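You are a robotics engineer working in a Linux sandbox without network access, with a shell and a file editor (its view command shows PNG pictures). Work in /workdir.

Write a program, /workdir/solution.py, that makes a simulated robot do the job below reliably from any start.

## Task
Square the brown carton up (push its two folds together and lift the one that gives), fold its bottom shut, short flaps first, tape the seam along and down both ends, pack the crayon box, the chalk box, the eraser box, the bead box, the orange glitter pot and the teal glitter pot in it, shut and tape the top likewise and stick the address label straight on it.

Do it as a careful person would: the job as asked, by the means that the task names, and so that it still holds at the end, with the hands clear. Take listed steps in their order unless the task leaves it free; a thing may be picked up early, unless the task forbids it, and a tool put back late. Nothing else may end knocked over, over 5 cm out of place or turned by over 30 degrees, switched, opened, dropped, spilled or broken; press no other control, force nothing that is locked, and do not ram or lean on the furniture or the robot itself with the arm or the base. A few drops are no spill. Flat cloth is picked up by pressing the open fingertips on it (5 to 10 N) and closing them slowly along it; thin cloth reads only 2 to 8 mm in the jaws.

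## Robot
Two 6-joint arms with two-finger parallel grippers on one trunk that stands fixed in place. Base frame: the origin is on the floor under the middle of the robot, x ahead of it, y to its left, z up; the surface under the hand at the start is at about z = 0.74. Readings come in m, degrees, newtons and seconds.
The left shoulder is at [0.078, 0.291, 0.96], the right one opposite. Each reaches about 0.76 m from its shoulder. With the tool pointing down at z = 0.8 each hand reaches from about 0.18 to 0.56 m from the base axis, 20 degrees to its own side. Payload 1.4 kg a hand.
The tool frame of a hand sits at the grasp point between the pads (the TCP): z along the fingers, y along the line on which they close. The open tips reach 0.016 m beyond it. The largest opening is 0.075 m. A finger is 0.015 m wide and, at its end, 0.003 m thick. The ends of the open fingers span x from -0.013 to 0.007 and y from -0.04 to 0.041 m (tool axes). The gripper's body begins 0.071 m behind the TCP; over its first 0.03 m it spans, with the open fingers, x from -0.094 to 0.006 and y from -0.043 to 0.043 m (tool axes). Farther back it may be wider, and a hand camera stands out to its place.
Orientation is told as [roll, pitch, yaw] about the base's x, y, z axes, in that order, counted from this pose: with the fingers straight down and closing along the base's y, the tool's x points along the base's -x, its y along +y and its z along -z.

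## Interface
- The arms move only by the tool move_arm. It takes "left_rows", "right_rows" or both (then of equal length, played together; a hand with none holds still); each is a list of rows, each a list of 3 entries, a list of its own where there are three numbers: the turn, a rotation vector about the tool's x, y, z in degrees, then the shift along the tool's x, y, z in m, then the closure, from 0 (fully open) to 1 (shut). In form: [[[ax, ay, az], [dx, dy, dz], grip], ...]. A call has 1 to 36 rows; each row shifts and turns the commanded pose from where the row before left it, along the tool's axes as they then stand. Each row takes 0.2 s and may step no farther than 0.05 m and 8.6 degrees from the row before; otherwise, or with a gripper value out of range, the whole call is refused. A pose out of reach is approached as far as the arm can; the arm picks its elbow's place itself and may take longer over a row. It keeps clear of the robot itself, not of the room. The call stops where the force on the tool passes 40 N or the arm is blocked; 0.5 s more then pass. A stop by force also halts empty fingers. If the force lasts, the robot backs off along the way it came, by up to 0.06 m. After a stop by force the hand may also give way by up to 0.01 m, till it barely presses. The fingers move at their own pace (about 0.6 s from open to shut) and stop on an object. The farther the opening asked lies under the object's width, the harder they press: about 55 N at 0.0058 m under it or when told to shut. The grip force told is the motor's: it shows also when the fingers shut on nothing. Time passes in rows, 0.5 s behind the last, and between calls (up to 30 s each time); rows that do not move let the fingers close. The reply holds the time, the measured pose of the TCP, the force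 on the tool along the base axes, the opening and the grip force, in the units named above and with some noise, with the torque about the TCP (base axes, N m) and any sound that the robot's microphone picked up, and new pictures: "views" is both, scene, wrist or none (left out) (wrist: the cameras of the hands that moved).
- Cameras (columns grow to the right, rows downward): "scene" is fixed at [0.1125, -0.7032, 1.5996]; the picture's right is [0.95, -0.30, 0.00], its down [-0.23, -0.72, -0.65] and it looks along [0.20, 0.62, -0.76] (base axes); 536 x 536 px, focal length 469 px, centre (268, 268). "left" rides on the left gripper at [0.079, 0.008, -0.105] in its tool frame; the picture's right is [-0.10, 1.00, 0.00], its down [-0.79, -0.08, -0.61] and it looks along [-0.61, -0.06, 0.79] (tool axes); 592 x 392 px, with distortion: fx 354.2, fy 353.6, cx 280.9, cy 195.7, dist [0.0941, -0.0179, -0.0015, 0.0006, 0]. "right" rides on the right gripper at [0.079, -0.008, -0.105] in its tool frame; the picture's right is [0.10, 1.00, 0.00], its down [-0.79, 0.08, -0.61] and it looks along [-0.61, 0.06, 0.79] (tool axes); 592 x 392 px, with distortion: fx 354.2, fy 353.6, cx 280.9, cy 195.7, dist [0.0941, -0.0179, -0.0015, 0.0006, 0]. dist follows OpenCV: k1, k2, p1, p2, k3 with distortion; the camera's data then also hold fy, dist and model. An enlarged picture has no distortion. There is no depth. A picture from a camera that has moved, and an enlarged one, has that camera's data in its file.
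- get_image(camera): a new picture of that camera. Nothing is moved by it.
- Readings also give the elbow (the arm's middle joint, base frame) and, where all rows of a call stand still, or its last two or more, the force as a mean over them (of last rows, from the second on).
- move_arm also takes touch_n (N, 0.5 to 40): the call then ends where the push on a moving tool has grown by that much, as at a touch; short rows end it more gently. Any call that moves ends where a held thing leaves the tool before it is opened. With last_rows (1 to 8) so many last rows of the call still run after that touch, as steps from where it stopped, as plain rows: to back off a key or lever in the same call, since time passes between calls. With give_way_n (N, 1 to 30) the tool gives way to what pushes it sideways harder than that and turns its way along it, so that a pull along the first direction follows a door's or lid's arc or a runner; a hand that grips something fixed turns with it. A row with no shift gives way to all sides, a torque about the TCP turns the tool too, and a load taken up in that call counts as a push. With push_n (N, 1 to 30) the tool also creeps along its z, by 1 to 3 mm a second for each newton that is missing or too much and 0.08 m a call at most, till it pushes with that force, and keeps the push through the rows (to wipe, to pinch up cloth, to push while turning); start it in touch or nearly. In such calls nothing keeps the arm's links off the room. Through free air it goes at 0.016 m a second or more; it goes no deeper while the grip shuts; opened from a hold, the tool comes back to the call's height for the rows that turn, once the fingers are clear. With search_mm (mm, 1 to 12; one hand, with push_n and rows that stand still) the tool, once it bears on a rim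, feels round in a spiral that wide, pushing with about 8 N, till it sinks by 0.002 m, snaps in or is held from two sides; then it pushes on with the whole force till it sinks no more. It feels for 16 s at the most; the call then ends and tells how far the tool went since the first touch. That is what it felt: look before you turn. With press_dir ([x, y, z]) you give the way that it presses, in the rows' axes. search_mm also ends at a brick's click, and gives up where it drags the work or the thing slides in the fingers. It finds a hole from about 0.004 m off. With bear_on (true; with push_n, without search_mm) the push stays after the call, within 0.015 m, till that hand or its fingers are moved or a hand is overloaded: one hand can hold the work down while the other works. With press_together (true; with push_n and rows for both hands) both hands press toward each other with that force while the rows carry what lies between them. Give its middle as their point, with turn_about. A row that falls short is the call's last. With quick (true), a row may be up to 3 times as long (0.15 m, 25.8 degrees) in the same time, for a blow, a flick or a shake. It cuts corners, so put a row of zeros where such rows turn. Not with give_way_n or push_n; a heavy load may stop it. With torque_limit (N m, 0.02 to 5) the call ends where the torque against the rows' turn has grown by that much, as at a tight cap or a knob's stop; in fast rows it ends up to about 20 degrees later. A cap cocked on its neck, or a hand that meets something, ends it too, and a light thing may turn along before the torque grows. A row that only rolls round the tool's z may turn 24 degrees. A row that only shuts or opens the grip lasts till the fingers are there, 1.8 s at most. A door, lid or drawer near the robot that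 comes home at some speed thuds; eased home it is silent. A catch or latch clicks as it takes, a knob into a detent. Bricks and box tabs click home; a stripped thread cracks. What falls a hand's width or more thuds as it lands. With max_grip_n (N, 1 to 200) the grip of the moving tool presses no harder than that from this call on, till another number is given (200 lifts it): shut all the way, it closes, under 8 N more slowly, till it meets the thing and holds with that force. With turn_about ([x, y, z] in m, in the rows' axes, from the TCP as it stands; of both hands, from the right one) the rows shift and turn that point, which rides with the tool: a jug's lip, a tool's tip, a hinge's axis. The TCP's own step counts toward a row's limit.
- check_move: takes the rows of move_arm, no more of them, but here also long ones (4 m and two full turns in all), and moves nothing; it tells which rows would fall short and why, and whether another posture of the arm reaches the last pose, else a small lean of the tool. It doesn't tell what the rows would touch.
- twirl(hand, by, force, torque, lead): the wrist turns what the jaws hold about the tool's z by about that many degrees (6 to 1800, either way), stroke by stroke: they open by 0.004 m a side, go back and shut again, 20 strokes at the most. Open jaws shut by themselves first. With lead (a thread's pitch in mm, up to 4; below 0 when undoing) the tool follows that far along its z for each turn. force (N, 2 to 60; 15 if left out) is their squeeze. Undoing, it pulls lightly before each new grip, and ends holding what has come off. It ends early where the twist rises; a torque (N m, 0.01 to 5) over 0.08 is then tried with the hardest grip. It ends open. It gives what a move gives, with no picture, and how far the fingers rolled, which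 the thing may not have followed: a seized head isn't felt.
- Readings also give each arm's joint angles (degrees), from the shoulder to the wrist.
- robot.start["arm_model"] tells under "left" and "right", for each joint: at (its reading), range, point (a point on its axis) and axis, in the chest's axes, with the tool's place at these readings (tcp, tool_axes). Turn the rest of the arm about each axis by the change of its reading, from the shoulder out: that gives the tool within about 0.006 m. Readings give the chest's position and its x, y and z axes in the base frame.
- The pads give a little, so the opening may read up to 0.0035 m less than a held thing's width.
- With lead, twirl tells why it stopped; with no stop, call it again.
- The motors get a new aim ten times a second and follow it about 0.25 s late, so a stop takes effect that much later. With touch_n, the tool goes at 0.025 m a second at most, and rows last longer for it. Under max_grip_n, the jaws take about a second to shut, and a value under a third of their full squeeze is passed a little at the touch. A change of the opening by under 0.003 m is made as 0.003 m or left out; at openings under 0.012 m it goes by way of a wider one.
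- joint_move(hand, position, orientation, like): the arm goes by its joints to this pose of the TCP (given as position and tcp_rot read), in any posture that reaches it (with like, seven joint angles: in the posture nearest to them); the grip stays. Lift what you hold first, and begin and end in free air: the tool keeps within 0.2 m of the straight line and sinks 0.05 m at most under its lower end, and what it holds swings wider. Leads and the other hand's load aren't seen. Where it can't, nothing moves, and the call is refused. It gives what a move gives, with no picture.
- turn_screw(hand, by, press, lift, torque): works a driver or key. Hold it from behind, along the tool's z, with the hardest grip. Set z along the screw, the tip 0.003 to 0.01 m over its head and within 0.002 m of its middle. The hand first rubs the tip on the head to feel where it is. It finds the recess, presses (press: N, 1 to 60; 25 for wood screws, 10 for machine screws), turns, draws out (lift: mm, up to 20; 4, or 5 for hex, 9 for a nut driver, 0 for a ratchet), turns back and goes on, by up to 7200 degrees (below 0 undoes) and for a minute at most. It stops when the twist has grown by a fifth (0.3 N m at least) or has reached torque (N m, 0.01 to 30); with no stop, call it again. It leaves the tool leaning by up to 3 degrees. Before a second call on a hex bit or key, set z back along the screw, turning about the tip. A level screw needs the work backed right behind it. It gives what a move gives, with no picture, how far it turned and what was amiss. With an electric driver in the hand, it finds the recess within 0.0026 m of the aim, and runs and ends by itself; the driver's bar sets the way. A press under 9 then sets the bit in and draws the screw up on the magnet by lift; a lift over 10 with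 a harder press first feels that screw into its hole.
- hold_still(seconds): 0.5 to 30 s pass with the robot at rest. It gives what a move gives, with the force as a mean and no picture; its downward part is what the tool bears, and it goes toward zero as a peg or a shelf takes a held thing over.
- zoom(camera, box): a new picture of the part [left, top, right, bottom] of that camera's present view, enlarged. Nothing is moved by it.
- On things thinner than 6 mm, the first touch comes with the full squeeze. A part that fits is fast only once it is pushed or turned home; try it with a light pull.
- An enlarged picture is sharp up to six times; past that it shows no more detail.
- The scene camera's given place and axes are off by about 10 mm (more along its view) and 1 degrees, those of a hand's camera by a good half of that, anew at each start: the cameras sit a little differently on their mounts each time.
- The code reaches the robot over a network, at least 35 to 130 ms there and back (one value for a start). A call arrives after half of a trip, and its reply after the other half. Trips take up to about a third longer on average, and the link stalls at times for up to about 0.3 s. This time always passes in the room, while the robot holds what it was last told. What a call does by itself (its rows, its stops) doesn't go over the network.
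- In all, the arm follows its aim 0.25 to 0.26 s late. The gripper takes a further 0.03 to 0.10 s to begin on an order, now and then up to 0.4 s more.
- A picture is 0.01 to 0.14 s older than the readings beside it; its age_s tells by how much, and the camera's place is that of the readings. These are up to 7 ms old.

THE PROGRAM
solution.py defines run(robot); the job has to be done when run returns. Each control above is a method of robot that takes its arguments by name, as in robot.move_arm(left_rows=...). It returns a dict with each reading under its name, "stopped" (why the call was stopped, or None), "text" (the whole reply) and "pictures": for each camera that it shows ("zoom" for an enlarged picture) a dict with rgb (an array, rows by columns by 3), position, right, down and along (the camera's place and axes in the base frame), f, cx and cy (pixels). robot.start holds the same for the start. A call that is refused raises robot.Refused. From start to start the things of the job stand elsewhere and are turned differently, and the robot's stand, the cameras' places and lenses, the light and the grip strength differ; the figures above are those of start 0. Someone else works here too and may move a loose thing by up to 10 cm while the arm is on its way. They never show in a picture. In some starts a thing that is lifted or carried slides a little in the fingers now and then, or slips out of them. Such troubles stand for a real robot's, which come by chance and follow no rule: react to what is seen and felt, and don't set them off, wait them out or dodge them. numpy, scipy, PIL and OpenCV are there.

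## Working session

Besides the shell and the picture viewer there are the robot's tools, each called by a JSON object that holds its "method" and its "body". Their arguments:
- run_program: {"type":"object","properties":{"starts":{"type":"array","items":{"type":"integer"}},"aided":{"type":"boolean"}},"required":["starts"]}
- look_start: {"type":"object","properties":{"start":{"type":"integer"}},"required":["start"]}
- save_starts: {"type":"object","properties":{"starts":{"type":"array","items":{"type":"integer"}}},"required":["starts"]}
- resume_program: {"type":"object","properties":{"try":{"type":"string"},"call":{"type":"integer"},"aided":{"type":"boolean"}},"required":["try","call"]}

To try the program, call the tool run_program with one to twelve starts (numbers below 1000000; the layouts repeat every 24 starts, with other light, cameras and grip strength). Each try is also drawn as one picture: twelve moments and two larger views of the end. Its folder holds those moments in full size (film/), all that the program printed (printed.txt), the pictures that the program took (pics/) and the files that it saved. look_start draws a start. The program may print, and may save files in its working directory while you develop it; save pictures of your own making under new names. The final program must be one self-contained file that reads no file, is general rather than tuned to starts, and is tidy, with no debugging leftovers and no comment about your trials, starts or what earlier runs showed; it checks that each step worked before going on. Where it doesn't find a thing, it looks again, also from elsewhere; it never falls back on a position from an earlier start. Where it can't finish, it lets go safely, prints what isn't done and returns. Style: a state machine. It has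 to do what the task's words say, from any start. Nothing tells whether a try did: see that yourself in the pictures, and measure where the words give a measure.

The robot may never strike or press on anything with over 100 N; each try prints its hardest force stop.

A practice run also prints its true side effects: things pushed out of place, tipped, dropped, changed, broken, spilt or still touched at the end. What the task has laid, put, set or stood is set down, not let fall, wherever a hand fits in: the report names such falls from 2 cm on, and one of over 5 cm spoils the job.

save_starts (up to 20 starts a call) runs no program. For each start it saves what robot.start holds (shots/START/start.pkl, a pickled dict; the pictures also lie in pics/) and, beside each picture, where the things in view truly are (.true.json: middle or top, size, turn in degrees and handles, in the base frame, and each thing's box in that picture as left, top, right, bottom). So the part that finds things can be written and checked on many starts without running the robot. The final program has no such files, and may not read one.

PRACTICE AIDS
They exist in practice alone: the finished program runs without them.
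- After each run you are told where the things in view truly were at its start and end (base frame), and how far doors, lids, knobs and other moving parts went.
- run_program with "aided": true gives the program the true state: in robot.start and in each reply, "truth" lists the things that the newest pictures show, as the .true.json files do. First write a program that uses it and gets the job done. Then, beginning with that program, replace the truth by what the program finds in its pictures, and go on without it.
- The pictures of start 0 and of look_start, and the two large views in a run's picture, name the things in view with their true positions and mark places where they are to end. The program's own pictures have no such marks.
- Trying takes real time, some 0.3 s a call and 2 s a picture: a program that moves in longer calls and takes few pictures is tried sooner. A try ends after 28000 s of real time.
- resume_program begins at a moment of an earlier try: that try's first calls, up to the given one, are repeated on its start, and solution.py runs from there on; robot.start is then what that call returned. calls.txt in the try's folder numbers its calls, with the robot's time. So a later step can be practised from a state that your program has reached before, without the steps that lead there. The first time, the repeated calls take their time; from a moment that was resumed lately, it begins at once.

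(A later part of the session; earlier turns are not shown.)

```bash
cd /workdir; grep -c "def draw_in" src/g5_pack.py; grep -c "def merit" src/g7_see.py; cat > tmp/e3.py <<'EOF'
exec(open('dev/ed.py').read())
sub('g1_square','self.finger(hand, .203, height, 30)','self.finger(hand, .198, height, 30)')
sub('g1_square','''[(self.above("right", .003), -2.5 * Z), right(.188, .003, 30), *[-force * along - 1.5 * Z] * 2], speed=.04)''',
'''[(self.above("right", .0035), -2 * Z), (right(.188, .004, 30), -along - Z), *[-force * along - Z] * 2], speed=.03)''')
EOF
python3 tmp/e3.py; cat dev/tp.py; for s in 56 57 49 53 67 59; do echo $s; python3 dev/tp.py 134_start$s 2>&1 | cut -c1-420 | head -12; done
```

```text
1
1
import re,sys
# dev/tp.py RUNDIR [n-th taping ...]: one line per taping: call goal(z,pushx,pushz)>roller
out=[];cur=None
for l in open('runs/%s/log.txt'%sys.argv[1]):
    if l.startswith('== tape'): cur=[l.strip()]; out.append(cur)
    elif l.startswith('=='): cur=None
    elif cur is not None:
        m=re.match(r'  #(\d+) \((.*?)\) \((.*?)\) trim \((.*?)\)',l)
        if m: g=m[2].split(','); r=m[3].split(','); t=m[4].split(','); cur.append('%s,%s f%s,%s t%s>(%s,%s)'%(g[0],g[1],g[3],g[4],t[2],r[0],r[2]))
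        elif 'heard' in l: cur.append('*'+l.split('heard:')[1].strip().upper())
for k,c in enumerate(out):
    if len(sys.argv)<3 or str(k) in sys.argv[2:]: print('  '.join(c)); print()
56
== tape #253 t468 wall 638  *RIP  -121,-42 f3,0 t8>(-119,-43)  -119,-42 f5,0 t10>(-119,-44)  -119,-31 f5,0 t15>(-117,-40)  -119,-22 f5,0 t16>(-115,-23)  *RIP  -119,-15 f5,0 t16>(-114,-16)  -114,-11 f4,0 t19>(-113,-16)  -113,-8 f4,0 t19>(-114,-8)  -114,-5 f4,0 t17>(-112,-2)  -114,-2 f4,0 t12>(-68,7)  *SNAP, RIP  -64,12 f0,-6 t0>(-54,5)  -50,12 f0,-6 t0>(-56,6)  *RIP  -35,12 f0,-6 t0>(-44,6)  *RIP  -20,12 f0,-6 t0>(-23

== tape #336 t624 wall 851  *RIP  -121,-42 f3,0 t13>(-119,-50)  -119,-42 f5,0 t15>(-118,-45)  *RIP  -119,-31 f5,0 t15>(-116,-31)  -119,-22 f5,0 t15>(-114,-22)  *RIP  -119,-15 f5,0 t12>(-113,-9)  -113,-11 f4,0 t12>(-114,-12)  -114,-8 f4,0 t14>(-114,-12)  -114,-5 f4,0 t15>(-114,-7)  -114,-2 f4,0 t18>(-114,-6)  *RIP  -114,1 f4,0 t14>(-81,8)  *RIP  -77,12 f0,-6 t0>(-62,7)  -58,12 f0,-6 t0>(-66,7)  -39,12 f0,-6 t0>(-51,7)

57
== tape #294 t530 wall 699  *RIP  -121,-42 f3,0 t13>(-118,-50)  -118,-42 f5,0 t15>(-117,-45)  -118,-31 f5,0 t17>(-116,-35)  *RIP  -118,-22 f5,0 t12>(-115,-14)  -118,-15 f5,0 t11>(-114,-13)  -114,-11 f4,0 t13>(-114,-14)  -114,-8 f4,0 t15>(-115,-11)  -115,-5 f4,0 t12>(-110,-1)  *RIP  -110,1 f4,-1 t-6>(-78,5)  *RIP  -74,12 f0,-6 t0>(-55,5)  -56,12 f0,-6 t0>(-61,5)  -38,12 f0,-6 t0>(-52,6)  *RIP  -20,12 f0,-6 t0>(-23,6) 

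== tape #377 t691 wall 926  *RIP  -121,-42 f3,0 t12>(-118,-49)  -118,-42 f5,0 t13>(-118,-44)  *RIP  -118,-31 f5,0 t16>(-115,-35)  -118,-22 f5,0 t16>(-114,-22)  -118,-15 f5,0 t15>(-114,-13)  *RIP  -114,-11 f4,0 t16>(-114,-13)  -114,-8 f4,0 t15>(-116,-7)  -116,-5 f4,0 t8>(-107,6)  *RIP  -107,8 f4,-1 t-8>(-52,8)  *RIP  -48,12 f0,-6 t0>(-41,9)  -39,12 f0,-6 t0>(-41,10)  -29,12 f0,-6 t0>(-38,10)  *RIP  -20,12 f0,-6 t0>(-2

49
== tape #302 t542 wall 725  *RIP  -121,-42 f3,0 t9>(-113,-44)  -113,-42 f5,0 t8>(-112,-40)  -113,-31 f5,0 t12>(-110,-38)  -113,-22 f5,0 t14>(-109,-24)  *RIP  -113,-15 f5,0 t15>(-109,-17)  -109,-11 f4,0 t16>(-109,-12)  -109,-8 f4,0 t16>(-110,-8)  -110,-5 f4,0 t14>(-109,-2)  -110,-2 f4,0 t8>(-72,8)  *RIP  -68,12 f0,-6 t0>(-54,6)  -52,12 f0,-6 t0>(-55,6)  -36,12 f0,-6 t0>(-48,6)  *RIP  -20,12 f0,-6 t0>(-26,6)  *SNAP

== tape #448 t853 wall 1118  *RIP  -121,-42 f3,0 t9>(-115,-44)  -115,-42 f5,0 t8>(-113,-40)  -115,-31 f5,0 t13>(-111,-39)  -115,-22 f5,0 t12>(-109,-22)  -115,-15 f5,0 t13>(-108,-16)  *RIP  -108,-11 f4,0 t14>(-109,-12)  -109,-8 f4,0 t14>(-109,-9)  -109,-5 f4,0 t13>(-109,-3)  *RIP  -109,-2 f4,0 t11>(-107,1)  -109,1 f4,0 t11>(-106,1)  -109,4 f4,0 t11>(-103,5)  -103,8 f4,-1 t-6>(-52,8)  *SNAP, RIP  -48,12 f0,-6 t0>(-36,6

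53
== tape #313 t560 wall 722  *RIP  -121,-42 f3,0 t11>(-118,-47)  -118,-42 f5,0 t11>(-118,-43)  *RIP  -118,-31 f5,0 t14>(-113,-36)  -118,-22 f5,0 t16>(-113,-25)  *RIP  -118,-15 f5,0 t17>(-112,-17)  -112,-11 f4,0 t17>(-113,-11)  -113,-8 f4,0 t17>(-113,-7)  -113,-5 f4,0 t14>(-113,0)  -113,-2 f4,0 t9>(-108,5)  *RIP  -108,7 f4,-1 t-6>(-71,10)  *RIP  -67,12 f0,-6 t0>(-51,8)  -52,12 f0,-6 t0>(-53,8)  -36,12 f0,-6 t0>(-50,8) 

67
== tape #348 t608 wall 793  *RIP  -121,-42 f3,0 t9>(-118,-44)  -118,-42 f5,0 t11>(-119,-46)  *RIP  -118,-31 f5,0 t16>(-116,-40)  -118,-22 f5,0 t19>(-116,-26)  *RIP  -118,-15 f5,0 t19>(-115,-15)  -115,-11 f4,0 t20>(-115,-12)  -115,-8 f4,0 t17>(-116,-4)  -116,-5 f4,0 t16>(-115,-2)  *RIP  -116,-2 f4,0 t11>(-105,7)  *RIP  -105,9 f4,-1 t-10>(-50,8)  *RIP  -46,12 f0,-6 t0>(-40,7)  -37,12 f0,-6 t0>(-40,7)  -29,12 f0,-6 t0>(

59
== tape #273 t479 wall 661  -121,-42 f3,0 t2>(-120,-31)  *RIP  -120,-42 f5,0 t-2>(-119,-36)  -120,-31 f5,0 t-2>(-117,-31)  *RIP  -120,-22 f5,0 t-2>(-116,-23)  -120,-15 f5,0 t-1>(-114,-16)  -114,-11 f4,0 t0>(-116,-13)  -116,-8 f4,0 t-4>(-109,-1)  *RIP  -109,0 f4,-1 t-6>(-71,2)  *RIP  -67,12 f0,-6 t0>(-54,2)  -51,12 f0,-6 t0>(-55,3)  *RIP  -36,12 f0,-6 t0>(-45,3)  *RIP  -20,12 f0,-6 t0>(-24,4)  *RIP  10,12 f0,-6 t0>(8,
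```

```bash
cd /workdir; cat > tmp/e4.py <<'EOF'
exec(open('dev/ed.py').read())
between('g3_tape','        for step in range(20):\n            x, _, z = self.roller\n            wall = x if','        self.trim[::2] = 0\n        for x in np.linspace(self.roller[0] + .004','''        for step in range(20):
            x, _, z = self.roller
            wall = x if z < -.004 else wall
            if x > wall + .016:
                break
            if x < wall + .003 and z < .005:
                self.roll(wall, .003 * step - .011, -15, EDGE_PUSH)
            else:
                self.trim[::2] = 0
                self.roll(x + .004, z + .0005 * step, -15 + 300 * (x - wall), EDGE_PUSH, np.interp(x - wall, (.008, .016), (-.7, -2)))
''')
sub('g3_tape','END, LEG = LONG / 2 + SKIN, .042','END, LEG = LONG / 2 + SKIN, .042\nEDGE_PUSH = 2.0')
EOF
python3 tmp/e4.py; cat > dev/y5.py <<'EOF'
SNAPS = False
def experiment(job, body):
    global EDGE_PUSH
    job.fetch_gun(REVERSED)
    for EDGE_PUSH in (2.0, 1.5, 2.5, 2.0, 1.5):
        carton = job.see_carton(spread=.008, turn=3, bend=(0,)*4)._replace(upper=SHUT)
        log('== tape push', EDGE_PUSH)
        T = Taping(body, carton)
        try: T.begin()
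        except Trouble as e: log('TROUBLE', e)
        log('== end')
        if EDGE_PUSH == 2.0: snap('begun', size=.16)
        body.move(right=[FREE, body.right.aimed.shifted(.07 * Z + .02 * carton.pose.R[:, 0])], speed=.08)
        body.travel('right', (job.gun_rest @ REVERSED).shifted(.12 * Z))
EOF
dev/b.sh dev/y5.py 134_start56/253 134_start57/294 134_start49/302 134_start67/348; cat dev/b.sh
```

```text
resume: runs/134_start56/ck_0253_tape.pkl at 468.3
resume: runs/134_start57/ck_0294_tape.pkl at 530.5
resume: runs/134_start49/ck_0302_tape.pkl at 542.5
resume: runs/134_start67/ck_0348_tape.pkl at 607.9
#!/bin/bash
# usage: dev/b.sh experiment.py [RUNDIR/CALL ...] ; builds solution.py with the dev harness and these checkpoints (chosen by the clock)
cd /workdir; cat src/*.py > tmp/lib.py; cat src/*.py dev/devlib.py "$1" > solution.py; shift
echo "RESUME = {}" >> solution.py
for c in "$@"; do d=runs/${c%/*}; n=${c#*/}; f=$(ls -t $d/ck_$(printf %04d $n)_* | tail -1); t=$(awk -v n=$n '$1==n{print $2}' $d/calls.txt)
echo "RESUME[$t] = '$(base64 -w0 $f)'" >> solution.py; echo "resume: $f at $t"; done
python3 -m py_compile solution.py
```

{"method": "resume_program", "body": {"try": "134_start56", "call": 253, "aided": true}}

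```text
start 56: the program ran to its end; ended at 710 s after 168 calls; force stops 0; side effects: mailing back bottom is still touched; mailing front bottom is still touched; mailing gun is still touched; picture: runs/135_start56/film.png
truly, at the start (base frame, m): brown carton middle [0.513, 0.125, 0.742], turned -102.0 degrees; crayon box middle [0.407, 0.329, 0.75], turned -93.0 degrees; brown carton inside top [0.475, 0.133, 0.818], turned -102.0 degrees; chalk box middle [0.358, 0.453, 0.752], turned 54.0 degrees; eraser box middle [0.524, 0.337, 0.754], turned -59.0 degrees; bead box middle [0.617, 0.458, 0.755], turned -94.0 degrees; orange glitter pot middle [0.727, 0.28, 0.761], turned 168.0 degrees; teal glitter pot middle [0.449, 0.427, 0.761], turned -35.0 degrees; address label middle [0.516, -0.416, 0.815], turned -100.0 degrees; brown carton back bottom flap middle [0.4, -0.005, 0.751], turned to 0.0 degrees (shut 90.0, open 0.0); brown carton back wall middle [0.482, -0.022, 0.751], turned to 178.0 degrees (shut 90.0, open 0.0); brown carton front bottom flap middle [0.431, 0.142, 0.742], turned to 0.0 degrees (shut 90.0, open 0.0); brown carton left bottom flap middle [0.441, 0.171, 0.748], turned to 0.0 degrees (shut 90.0, open 0.0); brown carton back top flap middle [0.564, -0.04, 0.751], turned to 0.0 degrees (shut 90.0, open 0.0); brown carton left wall middle [0.52, 0.154, 0.748], turned to 2.0 degrees (shut 90.0, open 0.0); brown carton front top flap middle [0.595, 0.107, 0.742], turned to 0.0 degrees (shut 90.0, open 0.0)
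truly, at the end (base frame, m): brown carton middle [0.419, -0.106, 0.861], turned -34.0 degrees; crayon box middle [0.407, 0.329, 0.75], turned -93.0 degrees; brown carton inside top [0.462, -0.043, 0.901], turned -34.0 degrees; chalk box middle [0.358, 0.453, 0.752], turned 54.0 degrees; eraser box middle [0.515, 0.38, 0.754], turned -21.0 degrees; bead box middle [0.617, 0.458, 0.755], turned -94.0 degrees; orange glitter pot middle [0.727, 0.28, 0.761], turned 168.0 degrees; teal glitter pot middle [0.449, 0.427, 0.761], turned -35.0 degrees; address label middle [0.516, -0.416, 0.815], turned -100.0 degrees; brown carton left bottom flap middle [0.407, -0.007, 0.903], turned to 90.0 degrees (shut 90.0, open 0.0); brown carton left wall middle [0.377, 0.016, 0.861], turned to 87.5 degrees (shut 90.0, open 0.0); red tape gun middle [0.319, -0.484, 0.889], turned 55.0 degrees; brown carton front bottom flap middle [0.441, -0.074, 0.907], turned to 90.3 degrees (shut 90.0, open 0.0); brown carton back bottom flap middle [0.489, -0.014, 0.907], turned to 90.3 degrees (shut 90.0, open 0.0); brown carton back wall middle [0.511, 0.017, 0.861], turned to 92.5 degrees (shut 90.0, open 0.0); brown carton right bottom flap middle [0.523, -0.082, 0.903], turned to 90.0 degrees (shut 90.0, open 0.0)
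truly, parts that move: brown carton back bottom flap turns from 90 (shut) to 0 (open) degrees: 0 at the start, -6.3 to 90.3 on the way, 90.3 at the end; brown carton back wall turns from 90 (shut) to 0 (open) degrees: 178 at the start, 50.7 to 178 on the way, 92.5 at the end; brown carton front bottom flap turns from 90 (shut) to 0 (open) degrees: 0 at the start, -0.9 to 90.3 on the way, 90.3 at the end; brown carton left bottom flap turns from 90 (shut) to 0 (open) degrees: 0 at the start, -0.1 to 104.6 on the way, 90 at the end; brown carton back top flap turns from 90 (shut) to 0 (open) degrees: 0 at the start, -0.3 to 3.2 on the way, 1.8 at the end; brown carton left wall turns from 90 (shut) to 0 (open) degrees: 2 at the start, 2 to 129.3 on the way, 87.5 at the end; brown carton front top flap turns from 90 (shut) to 0 (open) degrees: 0 at the start, -1.2 to 1.2 on the way, 0.3 at the end; brown carton left top flap turns from 90 (shut) to 0 (open) degrees: 0 at the start, 0 to 0 on the way, -0 at the end
state tape todo 10
```

```bash
cd /workdir; sed -i "s/^    if l.startswith('== tape')/    if l.startswith('== tape')/" dev/tp.py; python3 dev/tp.py 135_start56 | sed -e 's/-1[12][0-9],-\(42\|31\|22\) [^ ]* [^ ]*  //g; s/\*RIP  //g' | cut -c1-520; dev/m.sh 135_start56 2 1 begun
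```

```text
== tape push 2.0  -120,-15 f5,0 t15>(-114,-10)  -114,-11 f2,0 t15>(-118,-11)  -118,-8 f2,0 t13>(-116,-6)  -116,-5 f2,0 t13>(-115,-4)  -116,-2 f2,0 t12>(-113,-2)  -109,0 f2,-1 t3>(-113,-3)  -116,4 f2,0 t-3>(-90,13)  -86,12 f0,-6 t0>(-78,6)  -64,12 f0,-6 t0>(-76,6)  -42,12 f0,-6 t0>(-45,7)  -20,12 f0,-6 t0>(-22,7)

== tape push 1.5  -117,-15 f5,0 t18>(-113,-12)  -113,-11 f2,0 t16>(-115,-8)  -115,-8 f2,0 t15>(-114,-7)  -114,-5 f2,0 t13>(-110,-2)  -106,0 f2,-1 t4>(-113,-5)  -113,1 f2,0 t1>(-101,6)  -97,9 f2,-1 t-6>(-74,5)  -70,12 f0,-6 t0>(-69,6)  -53,12 f0,-6 t0>(-62,6)  -37,12 f0,-6 t0>(-39,6)  -20,12 f0,-6 t0>(-21,7)

== tape push 2.5  -118,-15 f5,0 t17>(-115,-15)  -115,-11 f2,0 t17>(-117,-11)  -117,-8 f2,0 t14>(-112,-2)  -108,-1 f2,-1 t2>(-112,-3)  -108,-1 f2,-1 t1>(-112,-3)  -108,-1 f2,-1 t2>(-113,-3)  -109,0 f2,-1 t2>(-113,-3)  -109,0 f2,-1 t2>(-113,-3)  -109,1 f2,-1 t3>(-113,-3)  -109,1 f2,-1 t3>(-113,-3)  -109,2 f2,-1 t3>(-113,-3)  -109,2 f2,-1 t4>(-113,-3)  -109,2 f2,-1 t4>(-113,-3)  -109,3 f2,-1 t4>(-113,-3)  -109,3 f2,-1 t4>(-113,-3)  -109,4 f2,-1 t4>(-113,-3)  -109,4 f2,-1 t5>(-112,-3)  -108,5 f2,-1 t5>(-112,-3)  -108,6

== tape push 2.0  -117,-15 f5,0 t15>(-115,-11)  -115,-11 f2,0 t16>(-116,-12)  -116,-8 f2,0 t18>(-116,-11)  -116,-5 f2,0 t16>(-111,-2)  -107,-1 f2,-1 t2>(-111,-2)  -107,0 f2,-1 t2>(-111,-2)  -107,0 f2,-1 t2>(-112,-3)  -108,0 f2,-1 t2>(-112,-3)  -108,1 f2,-1 t3>(-112,-3)  -108,1 f2,-1 t3>(-112,-3)  -108,1 f2,-1 t3>(-112,-3)  -108,2 f2,-1 t3>(-112,-3)  -108,3 f2,-1 t4>(-112,-2)  -108,4 f2,-1 t4>(-112,-2)  -108,4 f2,-1 t4>(-112,-3)  -108,4 f2,-1 t4>(-112,-2)  -108,5 f2,-1 t5>(-112,-2)  -108,6 f2,-1 t-1>(-101,6)  -97,14

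== tape push 1.5  -118,-15 f5,0 t16>(-118,-12)  -118,-11 f2,0 t14>(-117,-8)  -117,-8 f2,0 t14>(-116,-7)  -116,-5 f2,0 t14>(-116,-6)  -116,-2 f2,0 t13>(-112,-1)  -108,1 f2,-1 t3>(-112,-2)  -108,0 f2,-1 t2>(-113,-3)  -116,7 f2,0 t-4>(-98,17)  -94,12 f0,-6 t0>(-86,6)  -69,12 f0,-6 t0>(-84,6)  -45,12 f0,-6 t0>(-50,7)  -20,12 f0,-6 t0>(-19,7)
```

View /workdir/tmp/m.png

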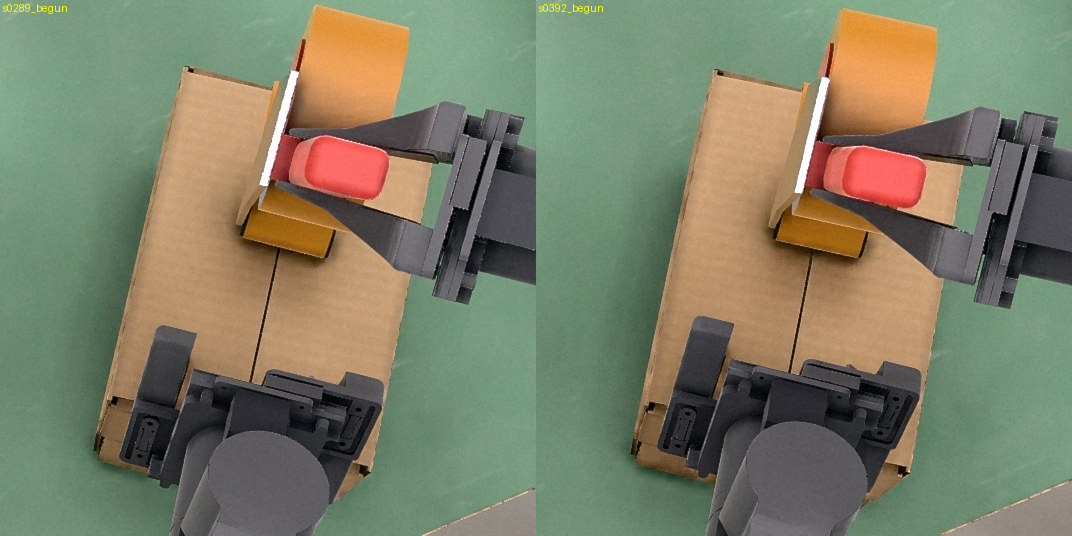

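```bash
cd /workdir; cat > tmp/e4.py <<'EOF'
exec(open('dev/ed.py').read())
between('g3_tape','        for step in range(20):\n            x, _, z = self.roller\n            wall = x if','''            self.roll(x, ROLLER_RADIUS, 25 + 250 * x, 0, -6)
            if self.roller[2] < -.005:''','''        for step in range(20):
            x, _, z = self.roller
            wall = x if z < -.004 else wall
            if x > wall + .014:
                break
            if z < .004:
                self.roll(wall, .003 * step - .011, -15, EDGE_PUSH)
            else:
                self.trim[::2] = 0
                self.roll(x + .003, z, -15, EDGE_PUSH, -1)
        self.trim[::2] = 0
        for x in np.linspace(max(x - .008, wall + .02), -.02, 5):
''')
EOF
python3 tmp/e4.py; sed -i 's/(2.0, 1.5, 2.5, 2.0, 1.5)/(2.0, 1.5, 2.0, 1.5)/; /snap(/d' dev/y5.py; dev/b.sh dev/y5.py 134_start56/253 134_start57/294 134_start49/302 134_start67/348
```

```text
resume: runs/134_start56/ck_0253_tape.pkl at 468.3
resume: runs/134_start57/ck_0294_tape.pkl at 530.5
resume: runs/134_start49/ck_0302_tape.pkl at 542.5
resume: runs/134_start67/ck_0348_tape.pkl at 607.9
```

{"method": "resume_program", "body": {"try": "134_start57", "call": 294}}

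```text
start 57: the program ran to its end; ended at 615 s after 52 calls; force stops 0; side effects: mailing back bottom is still touched; mailing front bottom is still touched; mailing gun is still touched; picture: runs/136_start57/film.png
truly, at the start (base frame, m): brown carton middle [0.471, 0.166, 0.742], turned -114.0 degrees; crayon box middle [0.312, 0.285, 0.75], turned -48.0 degrees; brown carton inside top [0.435, 0.182, 0.818], turned -114.0 degrees; chalk box middle [0.359, 0.392, 0.752], turned 163.0 degrees; eraser box middle [0.479, 0.35, 0.754], turned -1.0 degrees; bead box middle [0.451, 0.453, 0.755], turned 99.0 degrees; orange glitter pot middle [0.652, 0.13, 0.761], turned -167.0 degrees; teal glitter pot middle [0.654, 0.313, 0.761], turned -139.0 degrees; address label middle [0.345, -0.392, 0.815], turned -108.0 degrees; brown carton right bottom flap middle [0.326, 0.033, 0.744], turned to -0.0 degrees (shut 90.0, open 0.0); brown carton back bottom flap middle [0.335, 0.062, 0.751], turned to 0.0 degrees (shut 90.0, open 0.0); brown carton left bottom flap middle [0.41, 0.226, 0.748], turned to 0.0 degrees (shut 90.0, open 0.0); brown carton front bottom flap middle [0.395, 0.2, 0.742], turned to 0.0 degrees (shut 90.0, open 0.0); brown carton right wall middle [0.399, 0.001, 0.744], turned to 2.0 degrees (shut 90.0, open 0.0); brown carton back wall middle [0.411, 0.029, 0.751], turned to 178.0 degrees (shut 90.0, open 0.0); brown carton left wall middle [0.483, 0.194, 0.748], turned to 2.0 degrees (shut 90.0, open 0.0)
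truly, at the end (base frame, m): brown carton middle [0.429, -0.118, 0.863], turned -33.0 degrees; crayon box middle [0.312, 0.285, 0.75], turned -48.0 degrees; brown carton inside top [0.47, -0.053, 0.902], turned -33.0 degrees; chalk box middle [0.359, 0.392, 0.752], turned 163.0 degrees; eraser box middle [0.532, 0.418, 0.754], turned -16.0 degrees; bead box middle [0.451, 0.453, 0.755], turned 99.0 degrees; orange glitter pot middle [0.652, 0.13, 0.761], turned -167.0 degrees; teal glitter pot middle [0.455, 0.541, 0.761], turned -77.0 degrees; address label middle [0.345, -0.392, 0.815], turned -108.0 degrees; brown carton left bottom flap middle [0.414, -0.018, 0.904], turned to 90.0 degrees (shut 90.0, open 0.0); brown carton left wall middle [0.384, 0.003, 0.861], turned to 87.8 degrees (shut 90.0, open 0.0); brown carton back bottom flap middle [0.496, -0.024, 0.908], turned to 90.3 degrees (shut 90.0, open 0.0); red tape gun middle [0.65, -0.166, 1.02], turned 116.0 degrees; brown carton front bottom flap middle [0.449, -0.086, 0.908], turned to 90.3 degrees (shut 90.0, open 0.0); brown carton back wall middle [0.517, 0.008, 0.863], turned to 92.2 degrees (shut 90.0, open 0.0); brown carton right bottom flap middle [0.531, -0.091, 0.905], turned to 90.0 degrees (shut 90.0, open 0.0)
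truly, parts that move: brown carton right bottom flap turns from 90 (shut) to 0 (open) degrees: -0 at the start, -1.4 to 121.7 on the way, 90 at the end; brown carton back bottom flap turns from 90 (shut) to 0 (open) degrees: 0 at the start, -4.5 to 90.3 on the way, 90.3 at the end; brown carton left bottom flap turns from 90 (shut) to 0 (open) degrees: 0 at the start, -0.1 to 107.3 on the way, 90 at the end; brown carton front bottom flap turns from 90 (shut) to 0 (open) degrees: 0 at the start, -0.8 to 90.3 on the way, 90.3 at the end; brown carton right wall turns from 90 (shut) to 0 (open) degrees: 2 at the start, 2 to 128.5 on the way, 87.9 at the end; brown carton back wall turns from 90 (shut) to 0 (open) degrees: 178 at the start, 51.5 to 178 on the way, 92.2 at the end; brown carton left wall turns from 90 (shut) to 0 (open) degrees: 2 at the start, 2 to 128.5 on the way, 87.8 at the end; brown carton back top flap turns from 90 (shut) to 0 (open) degrees: 0 at the start, -0.6 to 2.3 on the way, 2.3 at the end
failed: 387, in in_joints
    raise Trouble(f"the {self.hand} arm cannot reach")
<run_path>.Trouble: the right arm cannot reach

state tape todo 10
```

{"method": "resume_program", "body": {"try": "134_start49", "call": 302}}

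```text
start 49: the program ran to its end; ended at 726 s after 119 calls; force stops 0; side effects: mailing back bottom is still touched; mailing front bottom is still touched; mailing gun is still touched; picture: runs/137_start49/film.png
truly, at the start (base frame, m): brown carton middle [0.44, 0.002, 0.742], turned -26.0 degrees; crayon box middle [0.404, 0.368, 0.75], turned -170.0 degrees; brown carton inside top [0.423, -0.033, 0.818], turned -26.0 degrees; chalk box middle [0.745, 0.254, 0.752], turned -130.0 degrees; eraser box middle [0.515, 0.347, 0.754], turned -71.0 degrees; bead box middle [0.466, 0.203, 0.755], turned 23.0 degrees; orange glitter pot middle [0.365, 0.236, 0.761], turned -97.0 degrees; teal glitter pot middle [0.307, 0.358, 0.761], turned 37.0 degrees; address label middle [0.484, -0.483, 0.815], turned -86.0 degrees; brown carton left bottom flap middle [0.378, -0.056, 0.748], turned to 0.0 degrees (shut 90.0, open 0.0); brown carton front bottom flap middle [0.403, -0.073, 0.742], turned to 0.0 degrees (shut 90.0, open 0.0); brown carton left wall middle [0.413, 0.016, 0.748], turned to 2.0 degrees (shut 90.0, open 0.0); brown carton left top flap middle [0.448, 0.087, 0.748], turned to 0.0 degrees (shut 90.0, open 0.0); brown carton front top flap middle [0.477, 0.078, 0.742], turned to 0.0 degrees (shut 90.0, open 0.0); brown carton back bottom flap middle [0.538, -0.139, 0.751], turned to 0.0 degrees (shut 90.0, open 0.0); brown carton back wall middle [0.575, -0.064, 0.751], turned to 178.0 degrees (shut 90.0, open 0.0)
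truly, at the end (base frame, m): brown carton middle [0.413, -0.081, 0.861], turned -46.0 degrees; crayon box middle [0.404, 0.368, 0.75], turned -170.0 degrees; brown carton inside top [0.468, -0.028, 0.901], turned -46.0 degrees; chalk box middle [0.745, 0.254, 0.752], turned -130.0 degrees; eraser box middle [0.515, 0.347, 0.754], turned -71.0 degrees; bead box middle [0.592, 0.36, 0.755], turned 6.0 degrees; orange glitter pot middle [0.303, 0.245, 0.761], turned -141.0 degrees; teal glitter pot middle [0.307, 0.358, 0.761], turned 37.0 degrees; address label middle [0.484, -0.483, 0.815], turned -86.0 degrees; brown carton left bottom flap middle [0.422, 0.019, 0.903], turned to 90.0 degrees (shut 90.0, open 0.0); brown carton left wall middle [0.396, 0.047, 0.861], turned to 88.0 degrees (shut 90.0, open 0.0); red tape gun middle [0.267, -0.475, 0.891], turned 50.0 degrees; brown carton back bottom flap middle [0.5, -0.005, 0.907], turned to 90.3 degrees (shut 90.0, open 0.0); brown carton front bottom flap middle [0.44, -0.055, 0.907], turned to 90.3 degrees (shut 90.0, open 0.0); brown carton back wall middle [0.527, 0.021, 0.861], turned to 92.0 degrees (shut 90.0, open 0.0); brown carton right bottom flap middle [0.518, -0.079, 0.903], turned to 90.0 degrees (shut 90.0, open 0.0)
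truly, parts that move: brown carton left bottom flap turns from 90 (shut) to 0 (open) degrees: 0 at the start, -0.3 to 108.7 on the way, 90 at the end; brown carton front bottom flap turns from 90 (shut) to 0 (open) degrees: 0 at the start, -1.5 to 90.3 on the way, 90.3 at the end; brown carton left wall turns from 90 (shut) to 0 (open) degrees: 2 at the start, 2 to 127.3 on the way, 88 at the end; brown carton left top flap turns from 90 (shut) to 0 (open) degrees: 0 at the start, 0 to 1 on the way, 0.3 at the end; brown carton front top flap turns from 90 (shut) to 0 (open) degrees: 0 at the start, -0.8 to 2.7 on the way, 2.7 at the end; brown carton back bottom flap turns from 90 (shut) to 0 (open) degrees: 0 at the start, -9.3 to 90.3 on the way, 90.3 at the end; brown carton back wall turns from 90 (shut) to 0 (open) degrees: 178 at the start, 52.7 to 178 on the way, 92 at the end; brown carton back top flap turns from 90 (shut) to 0 (open) degrees: 0 at the start, -0.2 to 2.3 on the way, 0.4 at the end
state tape todo 10
```

```bash
cd /workdir; for r in 136_start57 137_start49; do python3 dev/tp.py $r | sed -e 's/-1[012][0-9],-\(42\|31\|22\) [^ ]* [^ ]*  //g; s/\*RIP  //g' | cut -c1-460; grep TROUBLE runs/$r/log.txt; done
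```

```text
== tape push 2.0  -119,-15 f5,0 t14>(-115,-11)  -115,-11 f2,0 t14>(-117,-12)  -117,-8 f2,0 t10>(-113,-1)  -117,-5 f2,0 t7>(-112,0)  -117,-2 f2,0 t5>(-112,0)  -117,1 f2,0 t6>(-112,0)  -117,4 f2,0 t6>(-110,4)  -117,7 f2,0 t5>(-100,8)  -97,12 f0,-6 t0>(-83,8)  -78,12 f0,-6 t0>(-83,8)  -59,12 f0,-6 t0>(-72,8)  -39,12 f0,-6 t0>(-45,8)  -20,12 f0,-6 t0>(-19,9)

== tape push 1.5  -118,-15 f5,0 t17>(-116,-13)

TROUBLE the tape does not unwind
== tape push 2.0  -112,-15 f5,0 t14>(-107,-18)  -107,-11 f2,0 t11>(-108,-5)  -108,-8 f2,0 t7>(-106,-2)  -108,-5 f2,0 t3>(-103,2)  -108,-2 f2,0 t-1>(-93,5)  -88,12 f0,-6 t0>(-80,4)  -71,12 f0,-6 t0>(-77,4)  -54,12 f0,-6 t0>(-59,4)  -37,12 f0,-6 t0>(-39,3)  -20,12 f0,-6 t0>(-21,3)

== tape push 1.5  -113,-15 f5,0 t14>(-109,-15)  -109,-11 f2,0 t12>(-111,-8)  -111,-8 f2,0 t12>(-110,-6)  -110,-5 f2,0 t11>(-108,-4)  -110,-2 f2,0 t11>(-107,-3)  -110,1 f2,0 t12>(-105,0)  -110,4 f2,0 t12>(-99,4)  -110,7 f2,0 t13>(-95,5)  -90,12 f0,-6 t0>(-83,4)  -73,12 f0,-6 t0>(-80,4)  -55,12 f0,-6 t0>(-59,3)  -38,12 f0,-6 t0>(-38,3)  -20,12 f0,-6 t0>(-22,3)

== tape push 2.0  -112,-15 f5,0 t16>(-109,-16)  -109,-11 f2,0 t14>(-109,-9)  -109,-8 f2,0 t11>(-105,-3)  -109,-5 f2,0 t10>(-105,-2)  -109,-2 f2,0 t10>(-105,-3)  -109,1 f2,0 t10>(-103,0)  -109,4 f2,0 t10>(-96,4)  -109,7 f2,0 t11>(-86,6)  -89,12 f0,-6 t0>(-76,4)  -72,12 f0,-6 t0>(-77,4)  -55,12 f0,-6 t0>(-64,3)  -37,12 f0,-6 t0>(-40,3)  -20,12 f0,-6 t0>(-22,3)

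== tape push 1.5  -113,-15 f5,0 t14>(-111,-16)  -111,-11 f2,0 t14>(-111,-11)  -111,-8 f2,0 t14>(-110,-8)  -110,-5 f2,0 t12>(-106,-3)  -110,-2 f2,0 t12>(-105,-2)  -110,1 f2,0 t13>(-104,0)  -110,4 f2,0 t14>(-102,3)  -110,7 f2,0 t15>(-95,5)  -90,12 f0,-6 t0>(-83,4)  -72,12 f0,-6 t0>(-78,4)  -55,12 f0,-6 t0>(-60,4)  -37,12 f0,-6 t0>(-40,3)  -20,12 f0,-6 t0>(-21,3)
```

```bash
cd /workdir; cut -c1-170 runs/136_start57/log.txt | sed -n 18,60p; ls runs/136_start57 | tr '\n' ' '
```

```text
  #323 (-117,4,-15,2,0) (-110,1,4) trim (0,-6,6)
  #324 (-117,7,-15,2,0) (-100,1,8) trim (0,-7,5)
  #325 t579 move_arm !!  heard: rip
  #325 (-97,12,1,0,-6) (-83,-2,8) trim (-9,-6,0)
  #326 t580 move_arm !!  heard: rip
  #326 (-78,12,5,0,-6) (-83,-2,8) trim (-6,-4,0)
  #327 (-59,12,10,0,-6) (-72,-1,8) trim (3,-4,0)
  #328 t583 move_arm !!  heard: rip
  #328 (-39,12,15,0,-6) (-45,-1,8) trim (6,-3,0)
  #329 t584 move_arm !!  heard: rip
  #329 (-20,12,20,0,-6) (-19,1,9) trim (5,-4,0)
== end
  #331 t594 move_arm !!  heard: snap
   #332 carton (476,-53,861) -33 th90 (90,90,90,90) o0.88 c1.84 s0.72 | 
== tape push 1.5
  #341 (-121,-42,-15,3,0) (-118,-1,-51) trim (0,0,13)
  #342 (-118,-42,-15,5,0) (-119,-1,-45) trim (0,1,15)
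  #343 (-118,-31,-15,5,0) (-117,0,-36) trim (0,1,18)
  #344 (-118,-22,-15,5,0) (-117,1,-22) trim (0,0,18)
  #345 (-118,-15,-15,5,0) (-116,1,-13) trim (0,0,17)
#345 t615 trouble l (431,-16,916) e(5,-5,7) r(-2,-2,0) f(0,0,-15) w70 F16 L(15,9,-10) | r (660,-142,1077) e(4,0,-19) r(0,2,-1) f(-4,3,0) w22 F8 L(10,-9,10)
   #346 trouble  
TROUBLE the tape does not unwind
== end
Traceback (most recent call last):
  File "solution.py", line 3273, in run
    experiment(job, job.body)
    ~~~~~~~~~~^^^^^^^^^^^^^^^
  File "solution.py", line 3300, in experiment
    body.move(right=[FREE, body.right.aimed.shifted(.07 * Z + .02 * carton.pose.R[:, 0])], speed=.08)
    ~~~~~~~~~^^^^^^^^^^^^^^^^^^^^^^^^^^^^^^^^^^^^^^^^^^^^^^^^^^^^^^^^^^^^^^^^^^^^^^^^^^^^^^^^^^^^^^^^
  File "solution.py", line 693, in move
    self.play({hand: list(self.arms[hand].in_joints(path)) for hand, path in paths.items()}, **options)
                     ~~~~^^^^^^^^^^^^^^^^^^^^^^^^^^^^^^^^^
  File "solution.py", line 387, in in_joints
    raise Trouble(f"the {self.hand} arm cannot reach")
<run_path>.Trouble: the right arm cannot reach

end #346 t615 wall 142 ['fold the bottom shut and tape it', 'pack the crayon box', 'pack the chalk box', 'pack the eraser box', 'pack the bead box', 'pack the orange glit
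```

```bash
cd /workdir; python3 dev/mont.py tmp/m.png 3 1 runs/136_start57/s0306_tape0.jpg runs/136_start57/s0332_tape0.jpg runs/136_start57/s0346_trouble.jpg; sed -n 1,17p runs/136_start57/log.txt | cut -c1-170
```

```text
   #297 gun (347,-566) 25 o0.80 c1.55 s0.30 err (12,6) 1 old
#304 t548 gun r (305,-606,744) e(0,-2,-1) r(0,0,0) f(2,0,-6) w22 F6 L(14,11,-20)
   #306 carton (477,-53,861) -33 th90 (90,90,90,90) o0.87 c1.84 s0.73 | 
== tape push 2.0
  #313 t566 move_arm !!  heard: rip
  #313 (-121,-42,-15,3,0) (-119,3,-49) trim (0,-2,12)
  #314 (-119,-42,-15,5,0) (-119,3,-47) trim (0,-3,16)
  #315 t568 move_arm !!  heard: rip
  #315 (-119,-31,-15,5,0) (-118,1,-30) trim (0,-4,15)
  #316 (-119,-22,-15,5,0) (-116,1,-23) trim (0,-5,16)
  #317 t570 move_arm !!  heard: rip
  #317 (-119,-15,-15,5,0) (-115,1,-11) trim (0,-5,14)
  #318 (-115,-11,-15,2,0) (-117,0,-12) trim (0,-5,14)
  #319 (-117,-8,-15,2,0) (-113,0,-1) trim (0,-6,10)
  #320 (-117,-5,-15,2,0) (-112,0,0) trim (0,-6,7)
  #321 (-117,-2,-15,2,0) (-112,0,0) trim (0,-6,5)
  #322 (-117,1,-15,2,0) (-112,0,0) trim (0,-6,6)
```

View /workdir/tmp/m.png

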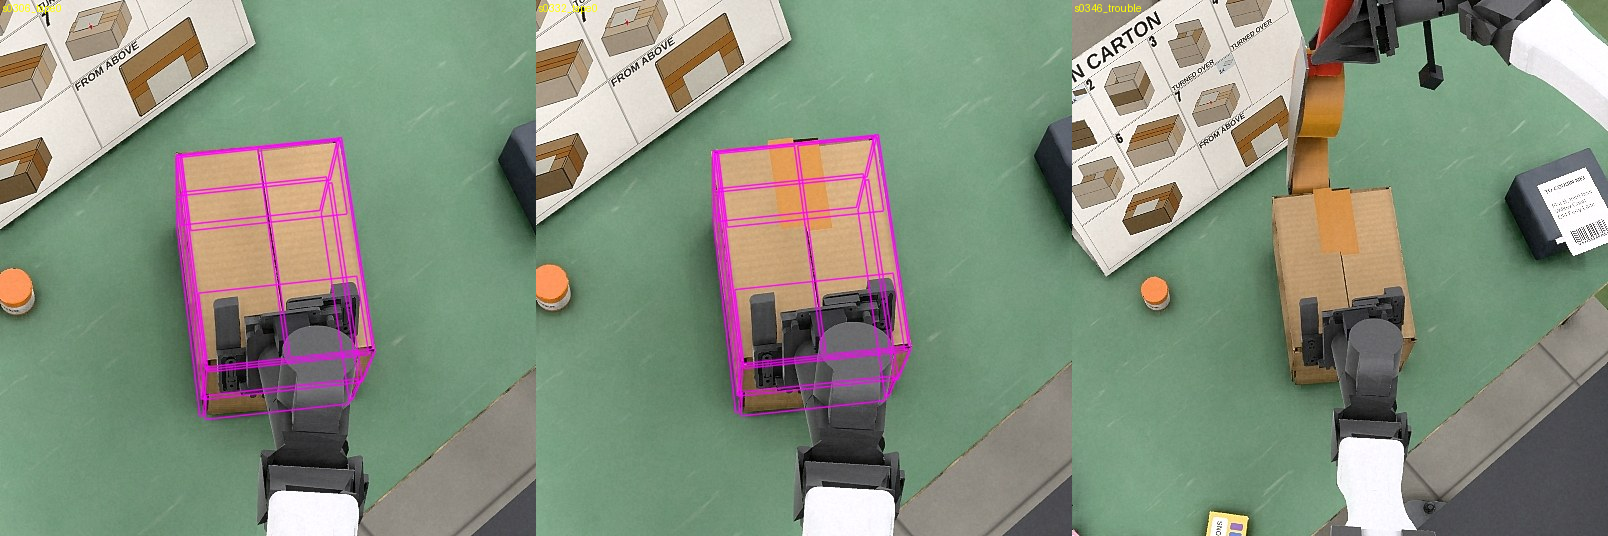

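```bash
cd /workdir; sed -i 's/, EDGE_PUSH/, 2/; /^EDGE_PUSH/d' src/g3_tape.py; cat > solution.py <<'EOF'
import pickle
def run(robot):
    r = robot.get_image(camera='right')
    pickle.dump(r, open('wrist.pkl','wb'))
EOF
tail -5 runs/136_start57/calls.txt; grep -n "^30[4-7] " runs/136_start57/calls.txt
```

```text
342 611.9 s move_arm
343 612.9 s move_arm
344 613.9 s move_arm
345 614.8 s move_arm
346 614.9 s zoom
304:304 548.5 s move_arm
305:305 550.4 s move_arm
306:306 550.5 s zoom
307:307 560.2 s move_arm
```

{"method": "resume_program", "body": {"try": "136_start57", "call": 345, "aided": true}}

```text
start 57: the program ran to its end; ended at 615 s after 1 calls; force stops 0; side effects: mailing back bottom is still touched; mailing front bottom is still touched; mailing gun is still touched; picture: runs/138_start57/film.png
truly, at the start (base frame, m): brown carton middle [0.471, 0.166, 0.742], turned -114.0 degrees; crayon box middle [0.312, 0.285, 0.75], turned -48.0 degrees; brown carton inside top [0.435, 0.182, 0.818], turned -114.0 degrees; chalk box middle [0.359, 0.392, 0.752], turned 163.0 degrees; eraser box middle [0.479, 0.35, 0.754], turned -1.0 degrees; bead box middle [0.451, 0.453, 0.755], turned 99.0 degrees; orange glitter pot middle [0.652, 0.13, 0.761], turned -167.0 degrees; teal glitter pot middle [0.654, 0.313, 0.761], turned -139.0 degrees; address label middle [0.345, -0.392, 0.815], turned -108.0 degrees; brown carton right bottom flap middle [0.326, 0.033, 0.744], turned to -0.0 degrees (shut 90.0, open 0.0); brown carton back bottom flap middle [0.335, 0.062, 0.751], turned to 0.0 degrees (shut 90.0, open 0.0); brown carton left bottom flap middle [0.41, 0.226, 0.748], turned to 0.0 degrees (shut 90.0, open 0.0);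 brown carton front bottom flap middle [0.395, 0.2, 0.742], turned to 0.0 degrees (shut 90.0, open 0.0); brown carton right wall middle [0.399, 0.001, 0.744], turned to 2.0 degrees (shut 90.0, open 0.0); brown carton back wall middle [0.411, 0.029, 0.751], turned to 178.0 degrees (shut 90.0, open 0.0); brown carton left wall middle [0.483, 0.194, 0.748], turned to 2.0 degrees (shut 90.0, open 0.0)
truly, at the end (base frame, m): brown carton middle [0.429, -0.117, 0.863], turned -32.0 degrees; crayon box middle [0.312, 0.285, 0.75], turned -48.0 degrees; brown carton inside top [0.47, -0.052, 0.903], turned -32.0 degrees; chalk box middle [0.359, 0.392, 0.752], turned 163.0 degrees; eraser box middle [0.532, 0.418, 0.754], turned -16.0 degrees; bead box middle [0.451, 0.453, 0.755], turned 99.0 degrees; orange glitter pot middle [0.652, 0.13, 0.761], turned -167.0 degrees; teal glitter pot middle [0.455, 0.541, 0.761], turned -77.0 degrees; address label middle [0.345, -0.392, 0.815], turned -108.0 degrees; brown carton left bottom flap middle [0.413, -0.018, 0.904], turned to 90.0 degrees (shut 90.0, open 0.0); brown carton left wall middle [0.383, 0.004, 0.861], turned to 87.8 degrees (shut 90.0, open 0.0); brown carton back bottom flap middle [0.495, -0.022, 0.909], turned to 90.3 degrees (shut 90.0, open 0.0); red tape gun middle [0.643, -0.172, 1.025], turned 143.0 degrees; brown carton front bottom flap middle [0.449, -0.085, 0.908], turned to 90.3 degrees (shut 90.0, open 0.0); brown carton back wall middle [0.516, 0.009, 0.863], turned to 92.2 degrees (shut 90.0, open 0.0); brown carton right bottom flap middle [0.531, -0.089, 0.906], turned to 90.0 degrees (shut 90.0, open 0.0)
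truly, parts that move: brown carton right bottom flap turns from 90 (shut) to 0 (open) degrees: -0 at the start, -0 to 90 on the way, 90 at the end; brown carton back bottom flap turns from 90 (shut) to 0 (open) degrees: 0 at the start, 0 to 90.3 on the way, 90.3 at the end; brown carton left bottom flap turns from 90 (shut) to 0 (open) degrees: 0 at the start, 0 to 90 on the way, 90 at the end; brown carton front bottom flap turns from 90 (shut) to 0 (open) degrees: 0 at the start, 0 to 90.3 on the way, 90.3 at the end; brown carton right wall turns from 90 (shut) to 0 (open) degrees: 2 at the start, 2 to 87.9 on the way, 87.9 at the end; brown carton back wall turns from 90 (shut) to 0 (open) degrees: 178 at the start, 92.1 to 178 on the way, 92.2 at the end; brown carton left wall turns from 90 (shut) to 0 (open) degrees: 2 at the start, 2 to 87.9 on the way, 87.8 at the end; brown carton left top flap turns from 90 (shut) to 0 (open) degrees: 0 at the start, 0 to 0 on the way, 0 at the end
```

{"method": "resume_program", "body": {"try": "136_start57", "call": 313, "aided": true}}

```text
start 57: the program ran to its end; ended at 567 s after 1 calls; force stops 0; side effects: mailing back bottom is still touched; mailing front bottom is still touched; picture: runs/139_start57/film.png
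truly, at the start (base frame, m): brown carton middle [0.471, 0.166, 0.742], turned -114.0 degrees; crayon box middle [0.312, 0.285, 0.75], turned -48.0 degrees; brown carton inside top [0.435, 0.182, 0.818], turned -114.0 degrees; chalk box middle [0.359, 0.392, 0.752], turned 163.0 degrees; eraser box middle [0.479, 0.35, 0.754], turned -1.0 degrees; bead box middle [0.451, 0.453, 0.755], turned 99.0 degrees; orange glitter pot middle [0.652, 0.13, 0.761], turned -167.0 degrees; teal glitter pot middle [0.654, 0.313, 0.761], turned -139.0 degrees; address label middle [0.345, -0.392, 0.815], turned -108.0 degrees; brown carton right bottom flap middle [0.326, 0.033, 0.744], turned to -0.0 degrees (shut 90.0, open 0.0); brown carton back bottom flap middle [0.335, 0.062, 0.751], turned to 0.0 degrees (shut 90.0, open 0.0); brown carton left bottom flap middle [0.41, 0.226, 0.748], turned to 0.0 degrees (shut 90.0, open 0.0); brown carton front bottom flap middle [0.395, 0.2, 0.742], turned to 0.0 degrees (shut 90.0, open 0.0); brown carton right wall middle [0.399, 0.001, 0.744], turned to 2.0 degrees (shut 90.0, open 0.0); brown carton back wall middle [0.411, 0.029, 0.751], turned to 178.0 degrees (shut 90.0, open 0.0); brown carton left wall middle [0.483, 0.194, 0.748], turned to 2.0 degrees (shut 90.0, open 0.0)
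truly, at the end (base frame, m): brown carton middle [0.433, -0.122, 0.861], turned -33.0 degrees; crayon box middle [0.312, 0.285, 0.75], turned -48.0 degrees; brown carton inside top [0.475, -0.058, 0.901], turned -33.0 degrees; chalk box middle [0.359, 0.392, 0.752], turned 163.0 degrees; eraser box middle [0.532, 0.418, 0.754], turned -16.0 degrees; bead box middle [0.451, 0.453, 0.755], turned 99.0 degrees; orange glitter pot middle [0.652, 0.13, 0.761], turned -167.0 degrees; teal glitter pot middle [0.455, 0.541, 0.761], turned -77.0 degrees; address label middle [0.345, -0.392, 0.815], turned -108.0 degrees; brown carton left bottom flap middle [0.419, -0.023, 0.904], turned to 89.3 degrees (shut 90.0, open 0.0); brown carton back bottom flap middle [0.502, -0.026, 0.921], turned to 68.5 degrees (shut 90.0, open 0.0); brown carton left wall middle [0.387, -0.001, 0.861], turned to 87.8 degrees (shut 90.0, open 0.0); brown carton front bottom flap middle [0.453, -0.091, 0.916], turned to 76.0 degrees (shut 90.0, open 0.0); brown carton back wall middle [0.521, 0.004, 0.861], turned to 92.2 degrees (shut 90.0, open 0.0); brown carton right bottom flap middle [0.535, -0.095, 0.904], turned to 89.1 degrees (shut 90.0, open 0.0); brown carton left top flap middle [0.387, -0.001, 0.782], turned to 0.0 degrees (shut 90.0, open 0.0)
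truly, parts that move: brown carton right bottom flap turns from 90 (shut) to 0 (open) degrees: -0 at the start, -0 to 90 on the way, 89.1 at the end; brown carton back bottom flap turns from 90 (shut) to 0 (open) degrees: 0 at the start, 0 to 90.3 on the way, 68.5 at the end; brown carton left bottom flap turns from 90 (shut) to 0 (open) degrees: 0 at the start, 0 to 90 on the way, 89.3 at the end; brown carton front bottom flap turns from 90 (shut) to 0 (open) degrees: 0 at the start, 0 to 90.3 on the way, 76 at the end; brown carton right wall turns from 90 (shut) to 0 (open) degrees: 2 at the start, 2 to 87.9 on the way, 87.9 at the end; brown carton back wall turns from 90 (shut) to 0 (open) degrees: 178 at the start, 92.1 to 178 on the way, 92.2 at the end; brown carton left wall turns from 90 (shut) to 0 (open) degrees: 2 at the start, 2 to 87.9 on the way, 87.8 at the end; brown carton left top flap turns from 90 (shut) to 0 (open) degrees: 0 at the start, 0 to 0 on the way, 0 at the end
```

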